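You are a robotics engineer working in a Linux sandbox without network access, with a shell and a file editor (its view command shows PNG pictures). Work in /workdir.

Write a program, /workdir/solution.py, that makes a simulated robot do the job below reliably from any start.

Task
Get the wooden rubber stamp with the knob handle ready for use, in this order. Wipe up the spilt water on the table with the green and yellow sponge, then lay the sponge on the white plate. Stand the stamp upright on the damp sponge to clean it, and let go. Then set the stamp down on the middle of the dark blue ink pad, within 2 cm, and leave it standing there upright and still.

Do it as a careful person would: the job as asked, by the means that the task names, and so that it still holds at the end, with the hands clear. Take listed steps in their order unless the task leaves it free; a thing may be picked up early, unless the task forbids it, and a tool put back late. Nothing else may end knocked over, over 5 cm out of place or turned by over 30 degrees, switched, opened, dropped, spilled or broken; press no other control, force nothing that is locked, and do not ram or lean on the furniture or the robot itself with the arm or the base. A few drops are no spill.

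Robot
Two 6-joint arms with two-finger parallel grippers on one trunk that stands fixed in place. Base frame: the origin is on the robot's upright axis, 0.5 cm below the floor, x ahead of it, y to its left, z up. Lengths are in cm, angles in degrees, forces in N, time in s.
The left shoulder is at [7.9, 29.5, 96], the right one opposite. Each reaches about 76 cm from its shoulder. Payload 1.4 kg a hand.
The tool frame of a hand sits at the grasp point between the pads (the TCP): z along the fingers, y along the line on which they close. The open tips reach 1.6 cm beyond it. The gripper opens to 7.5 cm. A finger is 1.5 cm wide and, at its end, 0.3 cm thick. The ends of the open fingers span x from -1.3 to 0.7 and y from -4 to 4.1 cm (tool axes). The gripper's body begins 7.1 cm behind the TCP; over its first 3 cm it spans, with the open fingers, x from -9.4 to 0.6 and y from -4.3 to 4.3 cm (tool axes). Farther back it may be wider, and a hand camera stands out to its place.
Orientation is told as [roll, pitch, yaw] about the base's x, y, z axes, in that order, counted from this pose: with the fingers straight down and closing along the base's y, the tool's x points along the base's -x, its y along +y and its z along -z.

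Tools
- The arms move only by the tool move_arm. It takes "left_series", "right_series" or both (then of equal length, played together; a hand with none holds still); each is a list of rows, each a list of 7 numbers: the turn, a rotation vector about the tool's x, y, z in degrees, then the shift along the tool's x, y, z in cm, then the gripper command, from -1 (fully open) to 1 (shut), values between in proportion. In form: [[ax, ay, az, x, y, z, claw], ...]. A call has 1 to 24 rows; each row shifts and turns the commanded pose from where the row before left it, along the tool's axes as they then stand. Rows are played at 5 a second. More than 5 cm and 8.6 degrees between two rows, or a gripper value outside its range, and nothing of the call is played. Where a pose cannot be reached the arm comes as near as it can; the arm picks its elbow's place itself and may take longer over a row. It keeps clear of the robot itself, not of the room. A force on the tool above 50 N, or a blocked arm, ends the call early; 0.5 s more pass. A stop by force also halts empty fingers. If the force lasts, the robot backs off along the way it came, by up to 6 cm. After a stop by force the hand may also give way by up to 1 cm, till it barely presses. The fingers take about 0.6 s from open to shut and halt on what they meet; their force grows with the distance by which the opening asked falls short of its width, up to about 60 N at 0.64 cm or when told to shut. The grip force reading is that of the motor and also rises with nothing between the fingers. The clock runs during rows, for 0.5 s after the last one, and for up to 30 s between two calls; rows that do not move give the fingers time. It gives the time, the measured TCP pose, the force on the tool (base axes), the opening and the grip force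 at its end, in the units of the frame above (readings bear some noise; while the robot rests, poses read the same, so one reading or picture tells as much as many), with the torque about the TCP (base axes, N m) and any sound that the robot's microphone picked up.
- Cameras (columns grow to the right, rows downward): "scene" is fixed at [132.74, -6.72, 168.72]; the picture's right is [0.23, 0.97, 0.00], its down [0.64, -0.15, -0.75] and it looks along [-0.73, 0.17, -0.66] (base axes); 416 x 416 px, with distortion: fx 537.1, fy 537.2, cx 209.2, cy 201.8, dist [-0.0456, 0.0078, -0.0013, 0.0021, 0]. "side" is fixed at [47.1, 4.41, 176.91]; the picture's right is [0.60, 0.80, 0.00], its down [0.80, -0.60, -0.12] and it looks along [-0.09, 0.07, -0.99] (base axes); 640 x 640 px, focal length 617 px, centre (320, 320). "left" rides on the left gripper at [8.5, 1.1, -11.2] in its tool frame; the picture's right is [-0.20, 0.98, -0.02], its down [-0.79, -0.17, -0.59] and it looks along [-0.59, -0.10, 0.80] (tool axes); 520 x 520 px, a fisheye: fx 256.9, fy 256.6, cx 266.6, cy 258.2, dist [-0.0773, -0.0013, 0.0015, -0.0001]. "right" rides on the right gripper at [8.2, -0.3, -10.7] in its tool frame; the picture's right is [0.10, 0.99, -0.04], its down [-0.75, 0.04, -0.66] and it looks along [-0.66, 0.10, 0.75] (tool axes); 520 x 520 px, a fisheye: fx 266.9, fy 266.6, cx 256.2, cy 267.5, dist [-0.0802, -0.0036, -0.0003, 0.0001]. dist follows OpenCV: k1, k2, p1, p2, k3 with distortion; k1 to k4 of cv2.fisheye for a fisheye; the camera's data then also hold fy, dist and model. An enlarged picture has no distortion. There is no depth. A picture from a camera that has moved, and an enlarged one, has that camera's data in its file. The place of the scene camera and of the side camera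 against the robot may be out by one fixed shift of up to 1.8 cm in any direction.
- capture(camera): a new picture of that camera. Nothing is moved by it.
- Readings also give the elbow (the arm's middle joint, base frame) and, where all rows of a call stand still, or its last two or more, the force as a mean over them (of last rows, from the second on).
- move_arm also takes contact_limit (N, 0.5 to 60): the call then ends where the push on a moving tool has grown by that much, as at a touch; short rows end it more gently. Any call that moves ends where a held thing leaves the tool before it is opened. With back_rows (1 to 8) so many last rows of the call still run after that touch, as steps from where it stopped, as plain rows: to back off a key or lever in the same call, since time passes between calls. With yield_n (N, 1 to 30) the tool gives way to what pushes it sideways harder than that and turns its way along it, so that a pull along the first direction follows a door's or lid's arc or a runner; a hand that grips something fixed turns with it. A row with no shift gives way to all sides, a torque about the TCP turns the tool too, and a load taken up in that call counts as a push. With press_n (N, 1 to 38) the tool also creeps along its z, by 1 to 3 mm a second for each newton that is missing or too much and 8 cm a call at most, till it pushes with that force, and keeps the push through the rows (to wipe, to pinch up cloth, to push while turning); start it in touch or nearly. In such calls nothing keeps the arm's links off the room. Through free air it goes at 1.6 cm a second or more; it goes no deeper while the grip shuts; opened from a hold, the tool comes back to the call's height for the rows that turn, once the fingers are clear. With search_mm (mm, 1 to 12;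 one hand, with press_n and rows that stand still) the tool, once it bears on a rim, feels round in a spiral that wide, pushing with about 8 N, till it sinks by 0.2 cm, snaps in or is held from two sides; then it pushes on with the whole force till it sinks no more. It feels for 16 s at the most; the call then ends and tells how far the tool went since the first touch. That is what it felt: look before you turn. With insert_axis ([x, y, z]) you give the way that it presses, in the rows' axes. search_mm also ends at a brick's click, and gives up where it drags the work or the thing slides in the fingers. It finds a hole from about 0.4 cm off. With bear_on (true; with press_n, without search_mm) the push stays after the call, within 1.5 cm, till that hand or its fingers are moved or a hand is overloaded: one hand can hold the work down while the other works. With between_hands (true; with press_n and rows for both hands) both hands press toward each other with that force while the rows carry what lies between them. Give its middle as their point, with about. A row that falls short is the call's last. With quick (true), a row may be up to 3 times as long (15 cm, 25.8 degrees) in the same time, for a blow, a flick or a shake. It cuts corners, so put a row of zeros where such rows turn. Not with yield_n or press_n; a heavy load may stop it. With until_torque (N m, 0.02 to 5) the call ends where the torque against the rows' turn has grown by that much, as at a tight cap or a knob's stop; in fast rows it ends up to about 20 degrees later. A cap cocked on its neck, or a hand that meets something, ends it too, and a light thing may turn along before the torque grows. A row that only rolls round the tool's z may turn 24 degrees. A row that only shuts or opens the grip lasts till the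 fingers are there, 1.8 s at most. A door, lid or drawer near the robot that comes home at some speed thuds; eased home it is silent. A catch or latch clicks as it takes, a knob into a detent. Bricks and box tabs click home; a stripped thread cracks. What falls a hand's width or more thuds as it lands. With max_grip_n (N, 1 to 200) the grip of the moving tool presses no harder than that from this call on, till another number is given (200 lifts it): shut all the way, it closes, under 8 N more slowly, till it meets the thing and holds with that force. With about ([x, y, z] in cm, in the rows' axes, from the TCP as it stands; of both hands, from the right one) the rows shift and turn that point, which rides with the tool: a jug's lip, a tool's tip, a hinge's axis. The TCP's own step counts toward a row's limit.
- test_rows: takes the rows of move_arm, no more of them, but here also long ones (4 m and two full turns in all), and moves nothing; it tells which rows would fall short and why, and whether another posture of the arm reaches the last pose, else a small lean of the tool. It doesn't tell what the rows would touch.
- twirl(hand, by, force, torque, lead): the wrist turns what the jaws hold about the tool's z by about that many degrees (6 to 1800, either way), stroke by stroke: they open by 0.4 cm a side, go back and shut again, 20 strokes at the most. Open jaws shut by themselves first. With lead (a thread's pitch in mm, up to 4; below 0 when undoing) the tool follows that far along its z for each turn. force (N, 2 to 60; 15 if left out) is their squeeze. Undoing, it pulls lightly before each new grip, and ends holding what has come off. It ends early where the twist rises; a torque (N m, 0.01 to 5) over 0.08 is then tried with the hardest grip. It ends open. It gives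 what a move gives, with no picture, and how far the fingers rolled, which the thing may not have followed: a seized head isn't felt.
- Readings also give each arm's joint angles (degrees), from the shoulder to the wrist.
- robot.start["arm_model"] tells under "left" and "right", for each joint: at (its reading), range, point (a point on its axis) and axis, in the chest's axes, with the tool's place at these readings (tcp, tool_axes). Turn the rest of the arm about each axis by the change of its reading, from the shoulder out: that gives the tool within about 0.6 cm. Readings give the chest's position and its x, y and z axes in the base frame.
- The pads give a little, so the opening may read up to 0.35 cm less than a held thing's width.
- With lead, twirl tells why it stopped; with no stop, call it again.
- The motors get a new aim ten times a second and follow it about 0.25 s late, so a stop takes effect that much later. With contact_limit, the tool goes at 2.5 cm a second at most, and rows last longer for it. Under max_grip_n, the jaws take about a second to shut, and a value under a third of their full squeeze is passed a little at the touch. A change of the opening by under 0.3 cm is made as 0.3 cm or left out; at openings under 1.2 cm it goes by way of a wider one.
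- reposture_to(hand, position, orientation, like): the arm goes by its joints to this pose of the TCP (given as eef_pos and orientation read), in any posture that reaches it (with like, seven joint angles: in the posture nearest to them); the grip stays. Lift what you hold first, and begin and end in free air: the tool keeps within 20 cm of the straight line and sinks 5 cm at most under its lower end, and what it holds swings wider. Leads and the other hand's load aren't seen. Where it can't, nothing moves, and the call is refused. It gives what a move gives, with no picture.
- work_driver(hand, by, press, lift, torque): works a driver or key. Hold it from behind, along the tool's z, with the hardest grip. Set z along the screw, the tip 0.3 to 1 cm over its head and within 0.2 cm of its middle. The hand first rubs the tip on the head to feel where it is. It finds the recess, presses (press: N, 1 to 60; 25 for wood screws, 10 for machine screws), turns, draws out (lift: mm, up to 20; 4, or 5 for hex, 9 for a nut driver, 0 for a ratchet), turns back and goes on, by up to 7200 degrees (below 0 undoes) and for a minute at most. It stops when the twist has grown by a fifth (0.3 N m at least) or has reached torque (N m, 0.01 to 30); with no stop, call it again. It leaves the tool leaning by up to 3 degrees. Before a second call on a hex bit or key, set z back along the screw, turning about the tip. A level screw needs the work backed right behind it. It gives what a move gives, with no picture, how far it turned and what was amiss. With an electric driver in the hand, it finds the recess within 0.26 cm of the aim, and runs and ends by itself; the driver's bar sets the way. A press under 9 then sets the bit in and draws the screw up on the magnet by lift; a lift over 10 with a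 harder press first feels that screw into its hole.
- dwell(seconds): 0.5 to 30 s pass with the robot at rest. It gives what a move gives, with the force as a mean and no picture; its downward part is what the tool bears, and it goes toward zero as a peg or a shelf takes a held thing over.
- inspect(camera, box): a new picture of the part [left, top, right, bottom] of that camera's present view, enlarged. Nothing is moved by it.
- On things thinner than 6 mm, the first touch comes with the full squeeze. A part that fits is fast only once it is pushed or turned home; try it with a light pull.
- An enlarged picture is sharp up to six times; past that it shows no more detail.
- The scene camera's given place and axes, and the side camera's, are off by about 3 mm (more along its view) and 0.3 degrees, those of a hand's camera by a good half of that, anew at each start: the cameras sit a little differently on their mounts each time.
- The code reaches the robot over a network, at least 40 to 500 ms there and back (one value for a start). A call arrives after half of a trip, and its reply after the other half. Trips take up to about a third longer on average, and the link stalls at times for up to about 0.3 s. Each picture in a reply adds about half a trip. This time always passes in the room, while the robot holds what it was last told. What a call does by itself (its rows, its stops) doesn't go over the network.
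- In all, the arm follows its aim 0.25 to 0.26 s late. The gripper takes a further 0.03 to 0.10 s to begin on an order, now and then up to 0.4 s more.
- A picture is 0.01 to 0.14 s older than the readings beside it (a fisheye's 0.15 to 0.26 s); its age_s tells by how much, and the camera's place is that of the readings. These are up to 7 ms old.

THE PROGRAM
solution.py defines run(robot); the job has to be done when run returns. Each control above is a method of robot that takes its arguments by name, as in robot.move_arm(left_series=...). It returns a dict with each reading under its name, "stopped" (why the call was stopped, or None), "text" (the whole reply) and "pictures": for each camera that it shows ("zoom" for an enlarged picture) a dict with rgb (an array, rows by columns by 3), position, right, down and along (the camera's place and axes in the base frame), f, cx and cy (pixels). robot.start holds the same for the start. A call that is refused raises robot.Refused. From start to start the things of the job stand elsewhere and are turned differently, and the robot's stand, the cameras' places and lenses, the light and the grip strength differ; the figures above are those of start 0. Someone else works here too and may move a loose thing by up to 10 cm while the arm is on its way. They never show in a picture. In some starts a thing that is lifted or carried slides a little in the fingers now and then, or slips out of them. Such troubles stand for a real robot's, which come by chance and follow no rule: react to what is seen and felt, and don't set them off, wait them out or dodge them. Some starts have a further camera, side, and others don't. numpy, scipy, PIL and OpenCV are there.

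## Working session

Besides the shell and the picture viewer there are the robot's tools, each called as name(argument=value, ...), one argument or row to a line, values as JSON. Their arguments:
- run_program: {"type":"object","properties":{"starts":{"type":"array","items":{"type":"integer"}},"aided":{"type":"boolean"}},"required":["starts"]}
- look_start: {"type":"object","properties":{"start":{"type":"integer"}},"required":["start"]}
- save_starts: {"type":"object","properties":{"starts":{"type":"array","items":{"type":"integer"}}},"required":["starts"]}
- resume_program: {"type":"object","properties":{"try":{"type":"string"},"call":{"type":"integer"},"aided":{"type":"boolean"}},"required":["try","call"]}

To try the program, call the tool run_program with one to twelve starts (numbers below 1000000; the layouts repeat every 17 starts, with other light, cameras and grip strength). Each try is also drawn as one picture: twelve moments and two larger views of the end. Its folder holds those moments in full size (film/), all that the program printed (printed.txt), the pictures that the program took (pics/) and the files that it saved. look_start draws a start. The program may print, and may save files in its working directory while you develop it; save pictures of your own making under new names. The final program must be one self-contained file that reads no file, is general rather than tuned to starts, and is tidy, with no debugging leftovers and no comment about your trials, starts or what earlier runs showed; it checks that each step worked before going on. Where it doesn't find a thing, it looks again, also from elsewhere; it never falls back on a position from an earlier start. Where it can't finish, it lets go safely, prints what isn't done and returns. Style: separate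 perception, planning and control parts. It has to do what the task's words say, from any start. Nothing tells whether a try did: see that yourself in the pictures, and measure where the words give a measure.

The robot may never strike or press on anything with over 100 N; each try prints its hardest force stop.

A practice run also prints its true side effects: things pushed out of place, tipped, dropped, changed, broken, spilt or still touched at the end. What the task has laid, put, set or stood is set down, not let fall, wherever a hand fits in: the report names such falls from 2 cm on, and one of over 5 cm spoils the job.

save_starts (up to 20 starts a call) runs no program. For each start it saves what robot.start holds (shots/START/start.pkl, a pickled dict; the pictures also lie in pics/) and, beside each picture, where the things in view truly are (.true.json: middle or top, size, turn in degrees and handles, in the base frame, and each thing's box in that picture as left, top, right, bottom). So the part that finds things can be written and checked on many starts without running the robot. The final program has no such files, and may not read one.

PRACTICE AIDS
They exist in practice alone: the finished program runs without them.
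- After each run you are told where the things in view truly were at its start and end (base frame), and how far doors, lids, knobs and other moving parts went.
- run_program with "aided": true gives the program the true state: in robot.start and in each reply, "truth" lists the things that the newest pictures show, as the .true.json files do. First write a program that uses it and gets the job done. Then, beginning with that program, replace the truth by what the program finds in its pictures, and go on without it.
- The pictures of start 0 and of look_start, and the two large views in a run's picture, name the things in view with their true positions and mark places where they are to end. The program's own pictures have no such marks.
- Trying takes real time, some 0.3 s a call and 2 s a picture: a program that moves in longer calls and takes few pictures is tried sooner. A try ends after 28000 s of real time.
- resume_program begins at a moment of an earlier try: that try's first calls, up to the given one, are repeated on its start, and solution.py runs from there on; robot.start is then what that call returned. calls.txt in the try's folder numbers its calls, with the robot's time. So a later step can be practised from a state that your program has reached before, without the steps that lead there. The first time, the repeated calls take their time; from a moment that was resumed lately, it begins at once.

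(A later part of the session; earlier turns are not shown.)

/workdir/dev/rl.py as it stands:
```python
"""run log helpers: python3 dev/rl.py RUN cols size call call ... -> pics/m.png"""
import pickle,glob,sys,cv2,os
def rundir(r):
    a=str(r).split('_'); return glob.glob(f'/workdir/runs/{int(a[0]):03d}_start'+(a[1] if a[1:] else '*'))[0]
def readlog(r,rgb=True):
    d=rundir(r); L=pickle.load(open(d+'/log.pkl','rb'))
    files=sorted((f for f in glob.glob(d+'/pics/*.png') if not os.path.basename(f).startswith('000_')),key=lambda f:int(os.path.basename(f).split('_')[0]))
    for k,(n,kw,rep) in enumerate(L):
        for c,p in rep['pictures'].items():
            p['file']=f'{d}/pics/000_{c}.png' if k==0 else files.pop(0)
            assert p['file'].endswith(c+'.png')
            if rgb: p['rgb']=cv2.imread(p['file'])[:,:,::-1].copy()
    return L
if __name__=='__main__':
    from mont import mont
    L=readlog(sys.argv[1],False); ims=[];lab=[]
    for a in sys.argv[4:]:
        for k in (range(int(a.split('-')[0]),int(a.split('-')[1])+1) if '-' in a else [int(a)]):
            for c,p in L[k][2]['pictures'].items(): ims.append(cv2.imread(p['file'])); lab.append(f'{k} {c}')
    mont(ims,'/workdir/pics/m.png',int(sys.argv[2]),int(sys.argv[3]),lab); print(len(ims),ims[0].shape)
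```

run_program(
  starts=[100,101,102,103,104,105,106,108,109,111,113,115],
)

```text
start 100: the program ran to its end; ended at 173 s after 154 calls; force stops 0; side effects: none; picture: runs/010_start100/film.png
truly, at the start (base frame, cm): sponge middle [54.9, 8.7, 76.8]; side plate middle [21.9, -6.8, 76.1], turned 20.0 degrees; rubber stamp middle [69.5, -9.0, 79.1], turned -23.0 degrees; ink pad middle [47.0, -17.4, 75.9], turned 115.0 degrees; pencil middle [47.3, -39.6, 75.5], turned -132.0 degrees; pencil middle [43.0, -42.8, 75.5], turned -131.0 degrees; bookplate card middle [25.5, -47.4, 75.2], turned -128.0 degrees
truly, at the end (base frame, cm): sponge middle [21.9, -6.7, 77.4]; side plate middle [21.9, -6.8, 76.1], turned 20.0 degrees; rubber stamp middle [47.5, -17.5, 80.5], turned 29.0 degrees; ink pad middle [47.0, -17.4, 75.9], turned 115.0 degrees; bookplate card middle [25.5, -47.4, 75.2], turned -128.0 degrees; pencil middle [43.0, -42.8, 75.5], turned -131.0 degrees; staple strip middle [21.7, -57.8, 75.5], turned -128.0 degrees; library book middle [-1.9, -46.1, 76.4], turned -38.0 degrees; staple strip middle [20.4, -59.6, 75.5], turned -128.0 degrees; pencil middle [47.3, -39.6, 75.5], turned -132.0 degrees; pencil middle [43.9, -51.5, 75.5], turned -137.0 degrees; cockled book middle [11.9, -67.9, 76.6], turned -126.0 degrees
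truly, parts that move: television remote back button slides from 0 (shut) to 2 (open) mm: -0 at the start, -0 to -0 on the way, -0 at the end; air conditioner remote turbo button slides from 0 (shut) to 2 (open) mm: -0 at the start, -0 to -0 on the way, -0 at the end; television remote three button slides from 0 (shut) to 2 (open) mm: -0 at the start, -0 to -0 on the way, -0 at the end; label printer print button slides from 0 (shut) to 3 (open) mm: -0 at the start, -0 to -0 on the way, -0 at the end; air conditioner remote eco button slides from 0 (shut) to 2 (open) mm: -0 at the start, -0 to -0 on the way, -0 at the end; air conditioner remote cooler button slides from 0 (shut) to 2 (open) mm: -0 at the start, -0 to -0 on the way, -0 at the end; air conditioner remote warmer button slides from 0 (shut) to 2 (open) mm: -0 at the start, -0 to -0 on the way, -0 at the end; air conditioner remote power button slides from 0 (shut) to 2 (open) mm: -0 at the start, -0 to -0 on the way, -0 at the end
NOSIDE 1 | Done

start 101: the program ran to its end; ended at 167 s after 202 calls; force stops 0; side effects: none; picture: runs/010_start101/film.png
truly, at the start (base frame, cm): sponge middle [37.5, 8.7, 78.1]; side plate middle [51.2, -10.2, 77.4], turned 38.0 degrees; rubber stamp middle [51.6, 25.6, 80.4], turned 33.0 degrees; ink pad middle [63.5, 17.4, 77.1], turned -154.0 degrees
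truly, at the end (base frame, cm): sponge middle [51.5, -9.9, 78.7]; side plate middle [51.2, -10.2, 77.4], turned 38.0 degrees; rubber stamp middle [63.7, 17.5, 81.8], turned 30.0 degrees; ink pad middle [63.6, 17.4, 77.1], turned -154.0 degrees
truly, parts that move: pedestal pen drawer slides from 0 (shut) to 380 (open) mm: 50.4 at the start, 50.4 to 50.4 on the way, 50.4 at the end; television remote three button slides from 0 (shut) to 2 (open) mm: -0 at the start, -0 to -0 on the way, -0 at the end; television remote back button slides from 0 (shut) to 2 (open) mm: -0 at the start, -0 to -0 on the way, -0 at the end; television remote one button slides from 0 (shut) to 2 (open) mm: -0 at the start, -0 to -0 on the way, -0 at the end; television remote two button slides from 0 (shut) to 2 (open) mm: -0 at the start, -0 to -0 on the way, -0 at the end; television remote mute button slides from 0 (shut) to 2 (open) mm: -0 at the start, -0 to -0 on the way, -0 at the end; television remote softer button slides from 0 (shut) to 2 (open) mm: -0 at the start, -0 to -0 on the way, -0 at the end; loan scanner return button slides from 0 (shut) to 3 (open) mm: -0 at the start, -0 to -0 on the way, -0 at the end
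NOSIDE 0 | Done

start 102: the program ran to its end; ended at 203 s after 185 calls; force stops 0; side effects: none; picture: runs/010_start102/film.png
truly, at the start (base frame, cm): sponge middle [41.7, -2.6, 78.1]; side plate middle [66.9, 4.4, 77.4], turned 18.0 degrees; rubber stamp middle [51.0, 8.8, 80.4], turned 69.0 degrees; ink pad middle [57.5, 28.9, 77.2], turned -173.0 degrees
truly, at the end (base frame, cm): sponge middle [67.0, 4.5, 78.7]; side plate middle [66.9, 4.4, 77.4], turned 18.0 degrees; rubber stamp middle [57.5, 28.9, 81.8], turned 90.0 degrees; ink pad middle [57.5, 28.9, 77.2], turned -173.0 degrees; loan scanner middle [38.7, 58.9, 93.7], turned -39.0 degrees
truly, parts that move: pedestal pen drawer slides from 0 (shut) to 380 (open) mm: 55.9 at the start, 55.9 to 55.9 on the way, 55.9 at the end; loan scanner return button slides from 0 (shut) to 3 (open) mm: -0 at the start, -0 to -0 on the way, -0 at the end; pedestal bindery drawer slides from 0 (shut) to 380 (open) mm: 69.1 at the start, 69.1 to 69.1 on the way, 69.1 at the end; air conditioner remote turbo button slides from 0 (shut) to 2 (open) mm: -0 at the start, -0 to -0 on the way, -0 at the end; loan scanner lend button slides from 0 (shut) to 3 (open) mm: -0 at the start, -0 to -0 on the way, -0 at the end; television remote three button slides from 0 (shut) to 2 (open) mm: -0 at the start, -0 to -0 on the way, -0 at the end; television remote back button slides from 0 (shut) to 2 (open) mm: -0 at the start, -0 to -0 on the way, -0 at the end; television remote one button slides from 0 (shut) to 2 (open) mm: -0 at the start, -0 to -0 on the way, -0 at the end
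NOSIDE 1 | Done

start 103: the program ran to its end; ended at 216 s after 195 calls; force stops 0; side effects: none; picture: runs/010_start103/film.png
truly, at the start (base frame, cm): sponge middle [35.5, 0.1, 77.0]; side plate middle [57.6, -19.7, 76.3], turned -49.0 degrees; rubber stamp middle [42.5, 26.2, 79.3], turned 31.0 degrees; ink pad middle [66.9, 22.6, 76.0], turned 18.0 degrees
truly, at the end (base frame, cm): sponge middle [57.7, -19.9, 77.6]; side plate middle [57.4, -19.8, 76.3], turned -50.0 degrees; rubber stamp middle [67.2, 22.6, 80.7], turned 50.0 degrees; ink pad middle [66.9, 22.6, 76.0], turned 18.0 degrees
truly, parts that move: television remote back button slides from 0 (shut) to 2 (open) mm: -0 at the start, -0 to -0 on the way, -0 at the end; television remote three button slides from 0 (shut) to 2 (open) mm: -0 at the start, -0 to -0 on the way, -0 at the end; television remote two button slides from 0 (shut) to 2 (open) mm: -0 at the start, -0 to -0 on the way, -0 at the end; television remote one button slides from 0 (shut) to 2 (open) mm: -0 at the start, -0 to -0 on the way, -0 at the end; pedestal pen drawer slides from 0 (shut) to 380 (open) mm: 0 at the start, 0 to 0 on the way, 0 at the end; television remote mute button slides from 0 (shut) to 2 (open) mm: -0 at the start, -0 to -0 on the way, -0 at the end; television remote softer button slides from 0 (shut) to 2 (open) mm: -0 at the start, -0 to -0 on the way, -0 at the end; loan scanner return button slides from 0 (shut) to 3 (open) mm: -0 at the start, -0 to -0 on the way, -0 at the end
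NOSIDE 1 | Done

start 104: the program ran to its end; ended at 289 s after 252 calls; force stops 0; side effects: none; picture: runs/010_start104/film.png
truly, at the start (base frame, cm): sponge middle [29.1, 3.2, 77.0]; side plate middle [58.6, -18.3, 76.3], turned -65.0 degrees; rubber stamp middle [55.5, 22.4, 79.3], turned 35.0 degrees; ink pad middle [71.1, 12.0, 76.1], turned 53.0 degrees
truly, at the end (base frame, cm): sponge middle [58.6, -18.4, 77.6]; side plate middle [58.6, -18.3, 76.3], turned -65.0 degrees; rubber stamp middle [71.4, 12.3, 80.7], turned -10.0 degrees; ink pad middle [71.4, 12.0, 76.1], turned 53.0 degrees
truly, parts that move: pedestal pen drawer slides from 0 (shut) to 380 (open) mm: 71.5 at the start, 71.5 to 71.5 on the way, 71.5 at the end; television remote three button slides from 0 (shut) to 2 (open) mm: -0 at the start, -0 to -0 on the way, -0 at the end; television remote back button slides from 0 (shut) to 2 (open) mm: -0 at the start, -0 to -0 on the way, -0 at the end; air conditioner remote turbo button slides from 0 (shut) to 2 (open) mm: -0 at the start, -0 to -0 on the way, -0 at the end; label printer print button slides from 0 (shut) to 3 (open) mm: -0 at the start, -0 to -0 on the way, -0 at the end; air conditioner remote cooler button slides from 0 (shut) to 2 (open) mm: -0 at the start, -0 to -0 on the way, -0 at the end; air conditioner remote eco button slides from 0 (shut) to 2 (open) mm: -0 at the start, -0 to -0 on the way, -0 at the end; television remote two button slides from 0 (shut) to 2 (open) mm: -0 at the start, -0 to -0 on the way, -0 at the end
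NOSIDE 0 | Done

start 105: the program ran to its end; ended at 179 s after 157 calls; force stops 0; side effects: none; picture: runs/010_start105/film.png
truly, at the start (base frame, cm): sponge middle [37.7, 0.9, 78.0]; side plate middle [57.6, -13.3, 77.3], turned 8.0 degrees; rubber stamp middle [49.8, 28.7, 80.3], turned 63.0 degrees; ink pad middle [62.6, 11.8, 77.1], turned -86.0 degrees
truly, at the end (base frame, cm): sponge middle [57.6, -13.2, 78.6]; side plate middle [57.6, -13.3, 77.3], turned 8.0 degrees; rubber stamp middle [62.7, 12.1, 81.7], turned 51.0 degrees; ink pad middle [62.6, 11.8, 77.1], turned -86.0 degrees
truly, parts that move: pedestal pen drawer slides from 0 (shut) to 380 (open) mm: 36.7 at the start, 36.7 to 36.7 on the way, 36.7 at the end; loan scanner return button slides from 0 (shut) to 3 (open) mm: -0 at the start, -0 to -0 on the way, -0 at the end; loan scanner lend button slides from 0 (shut) to 3 (open) mm: -0 at the start, -0 to -0 on the way, -0 at the end; label printer print button slides from 0 (shut) to 3 (open) mm: -0 at the start, -0 to -0 on the way, -0 at the end; label printer lid turns from 0 (shut) to 100 (open) degrees: -0 at the start, -0 to -0 on the way, -0 at the end; television remote three button slides from 0 (shut) to 2 (open) mm: -0 at the start, -0 to -0 on the way, -0 at the end; television remote back button slides from 0 (shut) to 2 (open) mm: -0 at the start, -0 to -0 on the way, -0 at the end; television remote one button slides from 0 (shut) to 2 (open) mm: -0 at the start, -0 to -0 on the way, -0 at the end
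NOSIDE 1 | Done

start 106: the program ran to its end; ended at 281 s after 316 calls; force stops 0; side effects: none; picture: runs/010_start106/film.png
truly, at the start (base frame, cm): sponge middle [45.7, 16.4, 76.7]; side plate middle [60.7, -15.4, 76.1], turned -128.0 degrees; rubber stamp middle [56.0, 31.1, 79.1], turned 25.0 degrees; ink pad middle [67.5, 3.6, 75.8], turned -58.0 degrees
truly, at the end (base frame, cm): sponge middle [60.5, -15.6, 77.4]; side plate middle [60.7, -15.4, 76.1], turned -128.0 degrees; rubber stamp middle [66.9, 3.7, 80.5], turned -18.0 degrees; ink pad middle [67.5, 3.6, 75.8], turned -58.0 degrees
truly, parts that move: pedestal pen drawer slides from 0 (shut) to 380 (open) mm: 0 at the start, 0 to 0 on the way, 0 at the end; television remote back button slides from 0 (shut) to 2 (open) mm: -0 at the start, -0 to -0 on the way, -0 at the end; television remote three button slides from 0 (shut) to 2 (open) mm: -0 at the start, -0 to -0 on the way, -0 at the end; label printer print button slides from 0 (shut) to 3 (open) mm: -0 at the start, -0 to -0 on the way, -0 at the end; television remote two button slides from 0 (shut) to 2 (open) mm: -0 at the start, -0 to -0 on the way, -0 at the end; television remote one button slides from 0 (shut) to 2 (open) mm: -0 at the start, -0 to -0 on the way, -0 at the end; air conditioner remote turbo button slides from 0 (shut) to 2 (open) mm: -0 at the start, -0 to -0 on the way, -0 at the end; television remote mute button slides from 0 (shut) to 2 (open) mm: -0 at the start, -0 to -0 on the way, -0 at the end
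NOSIDE 0 | Trying again: the stamp isn't in the fingers | Done

start 108: the program ran to its end; ended at 249 s after 253 calls; force stops 0; side effects: none; picture: runs/010_start108/film.png
truly, at the start (base frame, cm): sponge middle [32.7, 8.0, 78.4]; side plate middle [47.8, -23.7, 77.8], turned -91.0 degrees; rubber stamp middle [45.9, 21.9, 80.7], turned 23.0 degrees; ink pad middle [59.7, -0.2, 77.5], turned -129.0 degrees
truly, at the end (base frame, cm): sponge middle [47.7, -23.8, 79.0]; side plate middle [48.0, -23.7, 77.8], turned -91.0 degrees; rubber stamp middle [60.3, 0.0, 82.1], turned -2.0 degrees; ink pad middle [59.8, -0.1, 77.5], turned -129.0 degrees; loan scanner middle [42.3, 50.9, 94.0], turned -49.0 degrees; loan scanner return button middle [53.3, 55.3, 82.5], slid to -0.0 (shut 0.0, open 0.3); loan scanner lend button middle [48.1, 61.3, 82.5], slid to -0.0 (shut 0.0, open 0.3)
truly, parts that move: loan scanner return button slides from 0 (shut) to 3 (open) mm: -0 at the start, -0 to -0 on the way, -0 at the end; loan scanner lend button slides from 0 (shut) to 3 (open) mm: -0 at the start, -0 to -0 on the way, -0 at the end; air conditioner remote turbo button slides from 0 (shut) to 2 (open) mm: -0 at the start, -0 to -0 on the way, -0 at the end; television remote back button slides from 0 (shut) to 2 (open) mm: -0 at the start, -0 to -0 on the way, -0 at the end; television remote three button slides from 0 (shut) to 2 (open) mm: -0 at the start, -0 to -0 on the way, -0 at the end; television remote one button slides from 0 (shut) to 2 (open) mm: -0 at the start, -0 to -0 on the way, -0 at the end; pedestal bindery drawer slides from 0 (shut) to 380 (open) mm: 0 at the start, 0 to 0 on the way, 0 at the end; television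 remote two button slides from 0 (shut) to 2 (open) mm: -0 at the start, -0 to -0 on the way, -0 at the end
NOSIDE 0 | Done

start 109: the program ran to its end; ended at 257 s after 226 calls; force stops 0; side effects: none; picture: runs/010_start109/film.png
truly, at the start (base frame, cm): sponge middle [31.6, -8.0, 78.5]; side plate middle [46.3, -20.6, 77.9], turned -6.0 degrees; rubber stamp middle [29.8, 9.1, 80.8], turned 27.0 degrees; ink pad middle [52.2, 16.6, 77.6], turned 121.0 degrees; pedestal pen drawer middle [37.8, 30.4, 55.7], slid to 4.19 (shut 0.0, open 38.0)
truly, at the end (base frame, cm): sponge middle [46.3, -20.9, 79.1]; side plate middle [46.7, -20.6, 77.9], turned -6.0 degrees; rubber stamp middle [54.1, 16.4, 82.2], turned 5.0 degrees; ink pad middle [53.2, 16.3, 77.6], turned 121.0 degrees; loan scanner middle [45.1, 51.8, 94.1], turned -51.0 degrees; loan scanner return button middle [56.3, 55.7, 82.6], slid to -0.0 (shut 0.0, open 0.3); loan scanner lend button middle [51.3, 61.9, 82.6], slid to -0.0 (shut 0.0, open 0.3)
truly, parts that move: pedestal pen drawer slides from 0 (shut) to 380 (open) mm: 41.9 at the start, 41.9 to 41.9 on the way, 41.9 at the end; loan scanner return button slides from 0 (shut) to 3 (open) mm: -0 at the start, -0 to -0 on the way, -0 at the end; label printer print button slides from 0 (shut) to 3 (open) mm: -0 at the start, -0 to -0 on the way, -0 at the end; label printer lid turns from 0 (shut) to 100 (open) degrees: -0 at the start, -0 to -0 on the way, -0 at the end; air conditioner remote turbo button slides from 0 (shut) to 2 (open) mm: -0 at the start, -0 to -0 on the way, -0 at the end; pedestal bindery drawer slides from 0 (shut) to 380 (open) mm: 0 at the start, 0 to 0 on the way, 0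 at the end; television remote back button slides from 0 (shut) to 2 (open) mm: -0 at the start, -0 to -0 on the way, -0 at the end; television remote three button slides from 0 (shut) to 2 (open) mm: -0 at the start, -0 to -0 on the way, -0 at the end
NOSIDE 0 | Trying again: the stamp doesn't sit well on the pad | Done

start 111: the program ran to its end; ended at 128 s after 136 calls; force stops 0; side effects: sponge is still touched; picture: runs/010_start111/film.png
truly, at the start (base frame, cm): sponge middle [45.1, 1.4, 77.7]; side plate middle [58.8, -21.0, 77.1], turned -180.0 degrees; rubber stamp middle [47.9, 23.3, 80.1], turned 33.0 degrees; ink pad middle [63.3, 9.5, 76.8], turned 179.0 degrees
truly, at the end (base frame, cm): sponge middle [18.9, -35.5, 97.2]; side plate middle [58.8, -21.0, 77.1], turned -180.0 degrees; rubber stamp middle [47.9, 23.3, 80.1], turned 33.0 degrees; ink pad middle [63.3, 9.5, 76.8], turned 179.0 degrees
truly, parts that move: pedestal pen drawer slides from 0 (shut) to 380 (open) mm: 0 at the start, 0 to 0 on the way, 0 at the end; television remote three button slides from 0 (shut) to 2 (open) mm: -0 at the start, -0 to -0 on the way, -0 at the end; television remote back button slides from 0 (shut) to 2 (open) mm: -0 at the start, -0 to -0 on the way, -0 at the end
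NOSIDE 0 | Trying again: the sponge doesn't sit well on the plate | Trying again: the sponge can't be set down as it is held | Trying again: the sponge can't be set down as it is held | Trying again: the sponge can't be set down as it is held | Trying again: the sponge can't be set down as it is held | Trying again: the sponge can't be set down as it is held | Trying again: the sponge can't be set down as it is held | Trying again: the sponge can't be set down as it is held | Trying again: the sponge can't be set down as it is held | Trying again: the sponge can't be set down as it is held | Stopped: the sponge can't be set down as it is held. Not done: lay the sponge on the plate, stand the stamp on

start 113: the program ran to its end; ended at 295 s after 201 calls; force stops 0; side effects: none; picture: runs/010_start113/film.png
truly, at the start (base frame, cm): sponge middle [33.4, -1.1, 77.5]; side plate middle [56.3, -18.9, 76.8], turned 143.0 degrees; rubber stamp middle [47.1, 15.1, 79.8], turned 28.0 degrees; ink pad middle [52.3, 7.8, 76.6], turned -74.0 degrees; air conditioner remote turbo button middle [65.8, 42.5, 78.4], slid to -0.0 (shut 0.0, open 0.2); air conditioner remote middle [65.2, 40.9, 77.1], turned -61.0 degrees; television remote three button middle [59.9, 49.8, 78.4], slid to -0.0 (shut 0.0, open 0.2); television remote back button middle [61.8, 48.4, 78.4], slid to -0.0 (shut 0.0, open 0.2); label printer print button middle [77.3, 27.4, 83.1], slid to -0.0 (shut 0.0, open 0.3)
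truly, at the end (base frame, cm): sponge middle [56.4, -19.0, 78.1]; side plate middle [56.3, -18.9, 76.8], turned 143.0 degrees; rubber stamp middle [52.7, 7.9, 81.2], turned 19.0 degrees; ink pad middle [52.3, 7.8, 76.6], turned -74.0 degrees; loan scanner middle [40.0, 54.2, 93.1], turned -47.0 degrees; loan scanner return button middle [50.9, 58.9, 81.6], slid to -0.0 (shut 0.0, open 0.3)
truly, parts that move: air conditioner remote turbo button slides from 0 (shut) to 2 (open) mm: -0 at the start, -0 to -0 on the way, -0 at the end; television remote three button slides from 0 (shut) to 2 (open) mm: -0 at the start, -0 to -0 on the way, -0 at the end; television remote back button slides from 0 (shut) to 2 (open) mm: -0 at the start, -0 to -0 on the way, -0 at the end; label printer print button slides from 0 (shut) to 3 (open) mm: -0 at the start, -0 to -0 on the way, -0 at the end; loan scanner return button slides from 0 (shut) to 3 (open) mm: -0 at the start, -0 to -0 on the way, -0 at the end; loan scanner lend button slides from 0 (shut) to 3 (open) mm: -0 at the start, -0 to -0 on the way, -0 at the end; pedestal bindery drawer slides from 0 (shut) to 380 (open) mm: 66.5 at the start, 66.5 to 66.5 on the way, 66.5 at the end; air conditioner remote eco button slides from 0 (shut) to 2 (open) mm: -0 at the start, -0 to -0 on the way, -0 at the end
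NOSIDE 1 | Done

start 115: the program ran to its end; ended at 217 s after 203 calls; force stops 0; side effects: none; picture: runs/010_start115/film.png
truly, at the start (base frame, cm): sponge middle [38.6, 1.9, 77.9]; side plate middle [65.5, -11.9, 77.2], turned -146.0 degrees; rubber stamp middle [53.6, 21.2, 80.2], turned 44.0 degrees; ink pad middle [57.7, 7.2, 76.9], turned -168.0 degrees
truly, at the end (base frame, cm): sponge middle [65.4, -11.6, 78.5]; side plate middle [65.5, -11.9, 77.2], turned -146.0 degrees; rubber stamp middle [57.7, 7.6, 81.6], turned 31.0 degrees; ink pad middle [57.7, 7.2, 76.9], turned -168.0 degrees
truly, parts that move: television remote back button slides from 0 (shut) to 2 (open) mm: -0 at the start, -0 to -0 on the way, -0 at the end; television remote three button slides from 0 (shut) to 2 (open) mm: -0 at the start, -0 to -0 on the way, -0 at the end; air conditioner remote turbo button slides from 0 (shut) to 2 (open) mm: -0 at the start, -0 to -0 on the way, -0 at the end; pedestal pen drawer slides from 0 (shut) to 380 (open) mm: 0 at the start, 0 to 0 on the way, 0 at the end; loan scanner return button slides from 0 (shut) to 3 (open) mm: -0 at the start, -0 to -0 on the way, -0 at the end; label printer print button slides from 0 (shut) to 3 (open) mm: -0 at the start, -0 to -0 on the way, -0 at the end; label printer lid turns from 0 (shut) to 100 (open) degrees: -0 at the start, -0 to -0 on the way, -0 at the end; loan scanner lend button slides from 0 (shut) to 3 (open) mm: -0 at the start, -0 to -0 on the way, -0 at the end
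NOSIDE 0 | Done
```

```bash
cd /workdir && grep -B9 -A7 -m1 "doesn't sit well" runs/010_start111/debug.txt | cut -c1-190; tail -12 runs/010_start111/debug.txt | cut -c1-150; echo; grep -B10 -A4 -m1 "isn't in the fing" runs/010_start106/debug.txt | cut -c1-190; echo;  grep -B13 -A2 -m1 "doesn't sit well" runs/010_start109/debug.txt | cut -c1-190
```

```text
72 t80 r set_down>carry>travel><genexpr> n3 p[ 58.83 -21.09  82.52] e[-0.07  0.23  0.42] T25 F[-7.3, -0.9, -0.2] o3.73 g8.2 
   look 77: pla 0.97 | pad 0.84 | spo* UNSEEN 0.38 [ 58.4 -19.6  81.4] z3.4 tilt 1/ | sta 0.95 cpu 1.3
78 t84 r set_down>move><genexpr> n4 p[ 59.1  -21.05  81.56] e[0.18 0.27 0.75] T25 F[-1.1, 0.1, 1.4] o3.73 g7.6 
79 t85 r set_down>creep><genexpr> n4 p[ 58.9  -21.22  80.58] e[0.1  0.37 0.75] T24 F[-2.3, -1.3, 1.1] o3.73 g8.1 
80 t86 r set_down>lower>raise_aim n2 p[ 59.   -21.28  79.77] e[0.2  0.31 0.74] T24 F[-0.4, 1.1, 1.6] o3.73 g7.6 
81 t87 r set_down>lower>raise_aim n2 p[ 59.07 -21.28  79.57] e[0.27 0.31 0.84] T24 F[0.4, -0.3, 1.9] o3.73 g8.1 
82 t88 r set_down>lower>raise_aim n2 p[ 59.11 -21.28  79.37] e[0.31 0.31 0.94] T24 F[3.5, 0.8, 2.7] o3.73 g8.1 
83 t90 r set_down>lower>raise_aim n2 p[ 59.15 -21.27  79.32] e[0.35 0.32 1.19] T24 F[-0.1, 1.1, 2.2] o3.73 g8.6 
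   look 88: pla 0.97 | pad 0.79 | spo* 0.52 [ 59.1 -19.7  79.1] z-2.2 tilt 107/ | sta 0.95 cpu 1.2
Trying again: the sponge doesn't sit well on the plate
89 t94 r recover>lift>raise_aim n9 p[ 58.44 -21.49  84.29] e[-0.36  0.1  -1.32] T24 F[0.1, 0.6, -2.8] o3.73 g8.2 
   look 93: pla 0.88 | pad 0.85 | spo* UNSEEN 0.27 [ 58.4 -19.9  83.9] z2.6 tilt 105/ | sta 0.96 cpu 1.0
Trying again: the sponge can't be set down as it is held
   look 97: pla 0.88 | pad 0.85 | spo* UNSEEN 0.31 [ 58.4 -19.9  83.9] z2.6 tilt 105/ | sta 0.97 cpu 1.0
Trying again: the sponge can't be set down as it is held
   look 101: pla 0.87 | pad 0.86 | spo* UNSEEN 0.28 [ 58.4 -19.9  83.9] z2.6 tilt 105/ | sta 0.97 cpu 0.9
Trying again: the sponge can't be set down as it is held
126 t112 r give_up>lower>raise_aim n2 p[ 58.65 -21.48  84.29] e[-0.15  0.11 -0.52] T24 F[3.6, 1.6, 0.5] o3.73 g7.0 
127 t113 r give_up>lower>raise_aim n2 p[ 58.73 -21.42  83.75] e[-0.07  0.17 -0.26] T24 F[-0.4, -0.7, 0.6] o3.73 g8.0 
128 t114 r give_up>lower>raise_aim n2 p[ 58.85 -21.44  83.44] e[0.05 0.15 0.23] T24 F[-13.0, -1.9, -0.6] o3.73 g7.9 
129 t115 r give_up>lower>raise_aim n2 p[ 59.1  -21.44  83.2 ] e[0.3  0.15 0.79] T24 F[0.4, 0.6, 1.4] o3.73 g8.1 
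130 t116 r give_up>lower>raise_aim n2 p[ 59.01 -21.43  82.2 ] e[0.21 0.16 0.59] T24 F[0.1, 0.6, 1.4] o3.73 g8.1 
131 t118 r give_up>lower>raise_aim n2 p[ 59.02 -21.41  81.8 ] e[0.22 0.18 0.72] T24 F[2.5, 1.1, 1.2] o3.73 g7.8 
132 t118 r give_up>lower>raise_aim n2 p[ 58.98 -21.41  81.41] e[0.18 0.18 0.63] T24 F[-0.4, 0.8, 1.2] o3.73 g7.7 
133 t120 r give_up>lower>raise_aim n2 p[ 58.89 -21.49  80.96] e[0.09 0.1  0.48] T24 F[-8.2, -0.4, 0.8] o3.73 g7.4 
134 t122 r give_up>let_go>grip n6 p[ 58.87 -21.53  80.76] e[0.07 0.06 0.28] T24 F[-2.0, -0.12, 0.37] o7.49 g0.1 
135 t124 r give_up>let_go>move><genexpr> n8 p[ 57.55 -21.74  86.38] e[-0.2  -0.05 -1.26] T24 F[-1.3, -0.2, -2.0] o7.49 g0.0 
136 t128 r give_up>park>travel><genexpr> n18 p[ 20.8  -32.58 100.34] e[ 0.14 -0.17  0.12] T22 F[-0.6, 2.4, -1.6] o7.49 g0.1 
Stopped: the sponge can't be set down as it is held. Not done: lay the sponge on the plate, stand the stamp on the sponge, stand the stamp on the ink 

142 t126 l take>travel><genexpr> n15 p[54.34 30.55 87.83] e[-0.1   0.06  0.27] T18 F[-6.4, 0.7, -0.7] o7.51 g0.0 
   look 147: pla 0.88 | pad 0.92 | spo 0.80 | sta 0.94 cpu 0.6
148 t129 l take>move><genexpr> n6 p[55.16 30.46 84.47] e[ 0.09 -0.02  0.71] T19 F[1.3, 0.1, 1.9] o7.51 g0.0 
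   look 153: pla 0.84 | pad 0.88 | spo 0.77 | sta 0.93 cpu 0.7
154 t132 l take>creep><genexpr> n4 p[55.04 30.52 83.34] e[ 0.05 -0.02  0.6 ] T18 F[-1.7, -0.6, 1.5] o7.51 g0.0 
155 t133 l take>creep><genexpr> n5 p[55.19 30.55 81.92] e[-0.03  0.01  0.55] T18 F[-5.2, -0.1, 1.7] o7.51 g0.0 
156 t134 l take>creep><genexpr> n4 p[55.58 30.52 80.89] e[0.16 0.09 0.7 ] T18 F[-0.9, 0.0, 0.0] o7.51 g0.1 
157 t136 l take>creep><genexpr> n2 p[55.4  30.51 80.53] e[0.14 0.11 0.6 ] T18 F[1.0, -0.4, 1.7] o7.51 g0.0 
158 t138 l take>grip n6 p[55.42 30.5  80.39] e[0.16 0.1  0.46] T18 F[-3.01, 0.29, 1.15] o2.81 g53.0 
159 t140 l take>lift>raise_aim n5 p[54.69 30.54 82.57] e[-0.57  0.14 -1.32] T18 F[0.2, 0.0, -3.1] o2.92 g0.2 
Trying again: the stamp isn't in the fingers
160 t142 l recover>let_go>grip n6 p[54.89 30.55 83.08] e[-0.37  0.15 -0.81] T18 F[4.67, -0.21, -1.93] o7.51 g0.2 
161 t144 l recover>let_go>move><genexpr> n8 p[53.82 30.65 88.96] e[-0.31  0.06 -1.06] T17 F[3.1, -0.5, -2.9] o7.51 g0.0 
   look 165: pla 0.92 | pad 0.94 | spo 0.85 | sta 0.95 [54.6 30.5 79.6] z0.0 tilt 0/ cpu 0.6
166 t149 l find>clear>park>travel><genexpr> n15 p[20.26 33.2  99.58] e[ 0.14  0.03 -0.02] T19 F[-1.0, -0.9, -1.1] o7.51 g0.2 

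165 t195 l take>grip n6 p[ 45.62 -22.38  87.82] e[ 0.27 -0.11  0.56] T54 F[-1.75, 2.48, 0.36] o2.81 g50.0 
166 t197 l take>lift>raise_aim n6 p[ 45.27 -21.98  89.53] e[-0.08  0.29 -1.8 ] T54 F[0.2, -0.1, -2.9] o2.81 g50.2 
   look 171: pla 0.90 | pad 0.88 | spo 0.97 | sta* 0.89 [ 46.6 -20.6  86.1] z5.2 tilt 2/ cpu 0.6
172 t203 l set_down>carry>travel><genexpr> n13 p[48.7  -3.52 87.8 ] e[ 0.04 -0.07 -0.89] T53 F[4.5, -3.8, -1.9] o2.81 g50.3 
173 t206 l set_down>carry>travel><genexpr> n13 p[52.03 15.76 87.44] e[ 0.01 -0.04 -0.46] T54 F[3.3, -1.8, -1.5] o2.81 g50.4 
   look 178: pla 0.83 | pad 0.68 [52.9 16.7 77.6] z0.0 tilt 0/ | spo 0.88 | sta* 0.87 [52.1 16.3 84.9] z4.1 tilt 1/ cpu 1.1
179 t211 l set_down>move><genexpr> n4 p[52.56 16.18 85.92] e[-0.36  0.02 -0.02] T54 F[-3.7, 0.3, 0.9] o2.81 g49.8 
180 t212 l set_down>creep><genexpr> n3 p[52.99 16.1  85.77] e[-0.27 -0.08  0.13] T55 F[-5.5, 1.2, -1.5] o2.81 g49.5 
181 t214 l set_down>lower>raise_aim n2 p[53.28 16.13 85.2 ] e[ 0.02 -0.05  0.36] T55 F[-2.8, -0.1, -0.4] o2.81 g50.1 
182 t215 l set_down>lower>raise_aim n2 p[53.53 16.07 85.15] e[ 0.27 -0.11  0.79] T55 F[-1.0, -0.7, 2.4] o2.81 g49.9 
183 t216 l set_down>lower>raise_aim n2 p[53.75 16.01 85.15] e[ 0.49 -0.17  1.16] T55 F[0.1, -1.4, 4.8] o2.81 g50.1 
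184 t217 l set_down>lower>raise_aim n2 p[54.03 15.93 85.19] e[ 0.77 -0.25  1.56] T55 F[-2.0, -1.4, 3.8] o2.81 g49.9 
   look 189: pla 0.84 | pad 0.59 [53.5 16.5 77.6] z0.0 tilt 0/ | spo 0.85 | sta* 0.67 [54.9 15.9 82.9] z2.1 tilt 1/ cpu 1.8
Trying again: the stamp doesn't sit well on the pad
190 t223 l recover>lift>raise_aim n6 p[52.94 16.19 87.12] e[-0.32  0.01 -0.91] T55 F[1.0, -0.9, -3.7] o2.81 g49.7 
   look 194: pla 0.88 | pad 0.85 [52.6 16.2 77.6] z0.0 tilt 0/ | spo 0.88 | sta* 0.73 [53.7 16.2 84.3] z3.3 tilt 5/ cpu 0.7
```

```bash
cd /workdir && grep "look" runs/010_start111/debug.txt | head -8 | cut -c1-190; python3 dev/rl.py 10_111 4 420 43 45 60 62 74 77 85 88; cp pics/m.png pics/m1.png; ls runs/010_start111/film; python3 dev/rl.py 10_109 3 480 175 177 178 186 188 189
```

```text
   look 18: pla 0.92 [ 58.5 -19.8  77.2] z0.0 tilt 0/ | pad 0.94 [63.  10.6 77. ] z0.0 tilt 0/ | spo 0.95 [44.8  2.5 77.9] z0.0 tilt 0/ | sta 0.97 [47.6 24.3 80.2] z0.0 tilt 0/ cpu 0.6
   look 24: pla 0.91 | pad 0.95 | spo 0.96 | sta 0.96 cpu 0.6
   look 30: pla 0.88 | pad 0.88 | spo 0.95 | sta 0.96 cpu 0.6
   look 45: pla 0.94 | pad 0.85 | spo* UNSEEN 0.29 [44.8  2.1 80.5] z2.5 tilt 1/ | sta 0.96 cpu 1.2
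   look 52: pla 0.96 | pad 0.82 | spo* 0.56 [28.3 20.5 79.8] z1.9 tilt 1/ | sta 0.96 cpu 0.6
   look 63: pla 0.96 | pad 0.84 | spo* 0.58 [28.6 20.9 80.6] z2.6 tilt 1/ | sta 0.96 cpu 0.6
   look 71: pla 0.88 | pad 0.87 | spo* 0.49 [ 58.7 -19.1  81.8] z3.7 tilt 2/ | sta 0.97 cpu 1.4
   look 77: pla 0.97 | pad 0.84 | spo* UNSEEN 0.38 [ 58.4 -19.6  81.4] z3.4 tilt 1/ | sta 0.95 cpu 1.3
8 (640, 640, 3)
00_0s.png
01_8s.png
02_19s.png
03_40s.png
04_55s.png
05_72s.png
06_80s.png
07_94s.png
08_100s.png
09_105s.png
10_115s.png
11_128s.png
6 (416, 416, 3)
```

View /workdir/pics/m1.png

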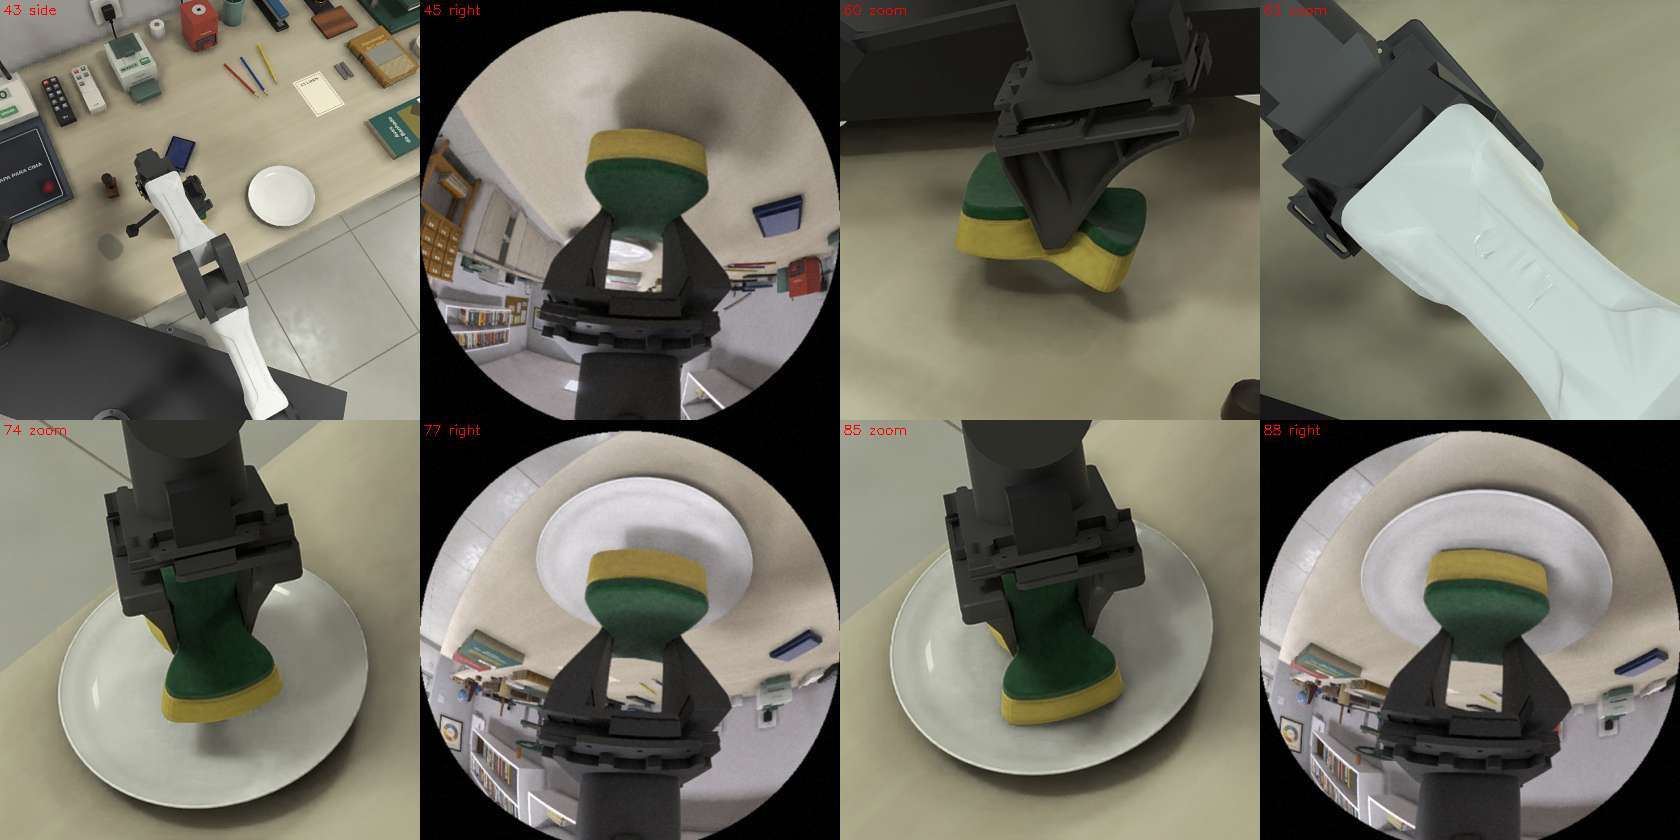

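View /workdir/pics/m.png

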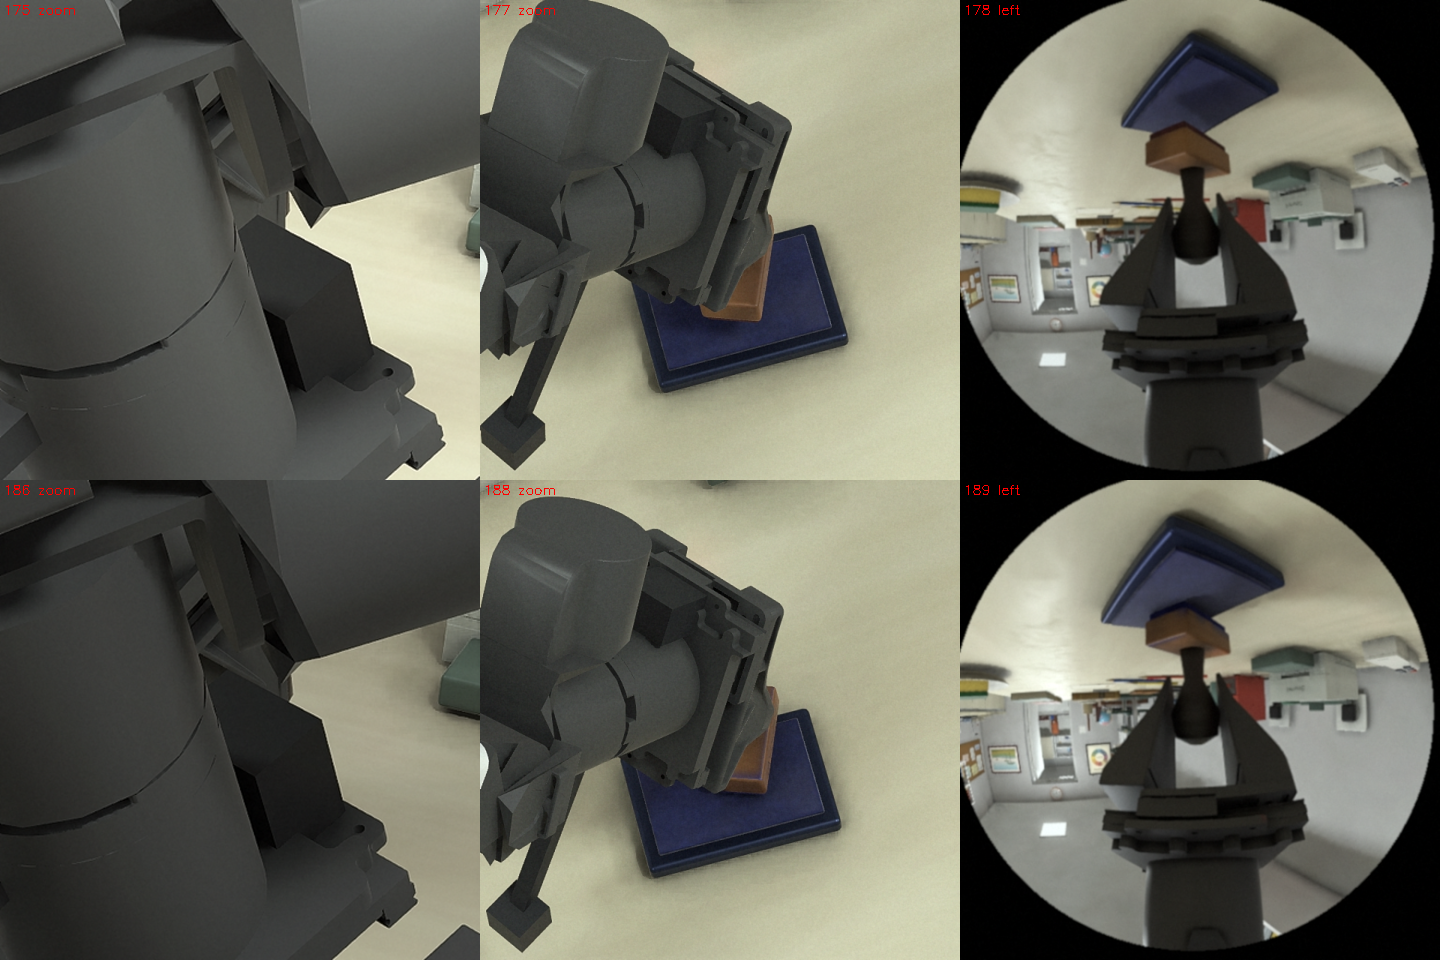

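```bash
cd /workdir && python3 - <<'E'
import cv2
im=cv2.imread('runs/010_start111/film.png'); print(im.shape)
h=im.shape[0]; cv2.imwrite('pics/m.png',im[int(h*0.35):])
E
grep -h "grip n" runs/010*/debug.txt | grep -v let_go | awk '{for(i=1;i<=NF;i++) if($i ~ /^o[0-9]/) print $i,$(i+1)}' | sort | grep -v "o2\." | tr '\n' ';'
```

```text
(1000, 1280, 3)
o3.65 g8.3;o3.66 g8.4;o3.73 g8.3;o3.73 g8.6;o3.78 g8.6;o3.78 g8.9;o3.78 g9.5;o3.78 g9.6;o3.8 g7.7;o3.8 g7.9;o3.8 g9.1;o3.8 g9.3;o3.81 g6.6;o3.81 g9.4;o3.84 g7.2;o3.85 g8.2;o3.86 g6.7;o3.86 g7.5;o3.86 g7.7;o3.86 g7.9;o3.89 g8.7;o3.93 g7.9;o3.94 g8.8;o3.96 g7.4;o4.33 g6.4;o4.42 g7.3;o4.49 g5.5;o4.69 g4.5;o4.88 g4.7;o4.9 g6.3;o5.07 g5.1;o5.19 g4.0;o5.24 g4.2;o5.25 g4.4;
```

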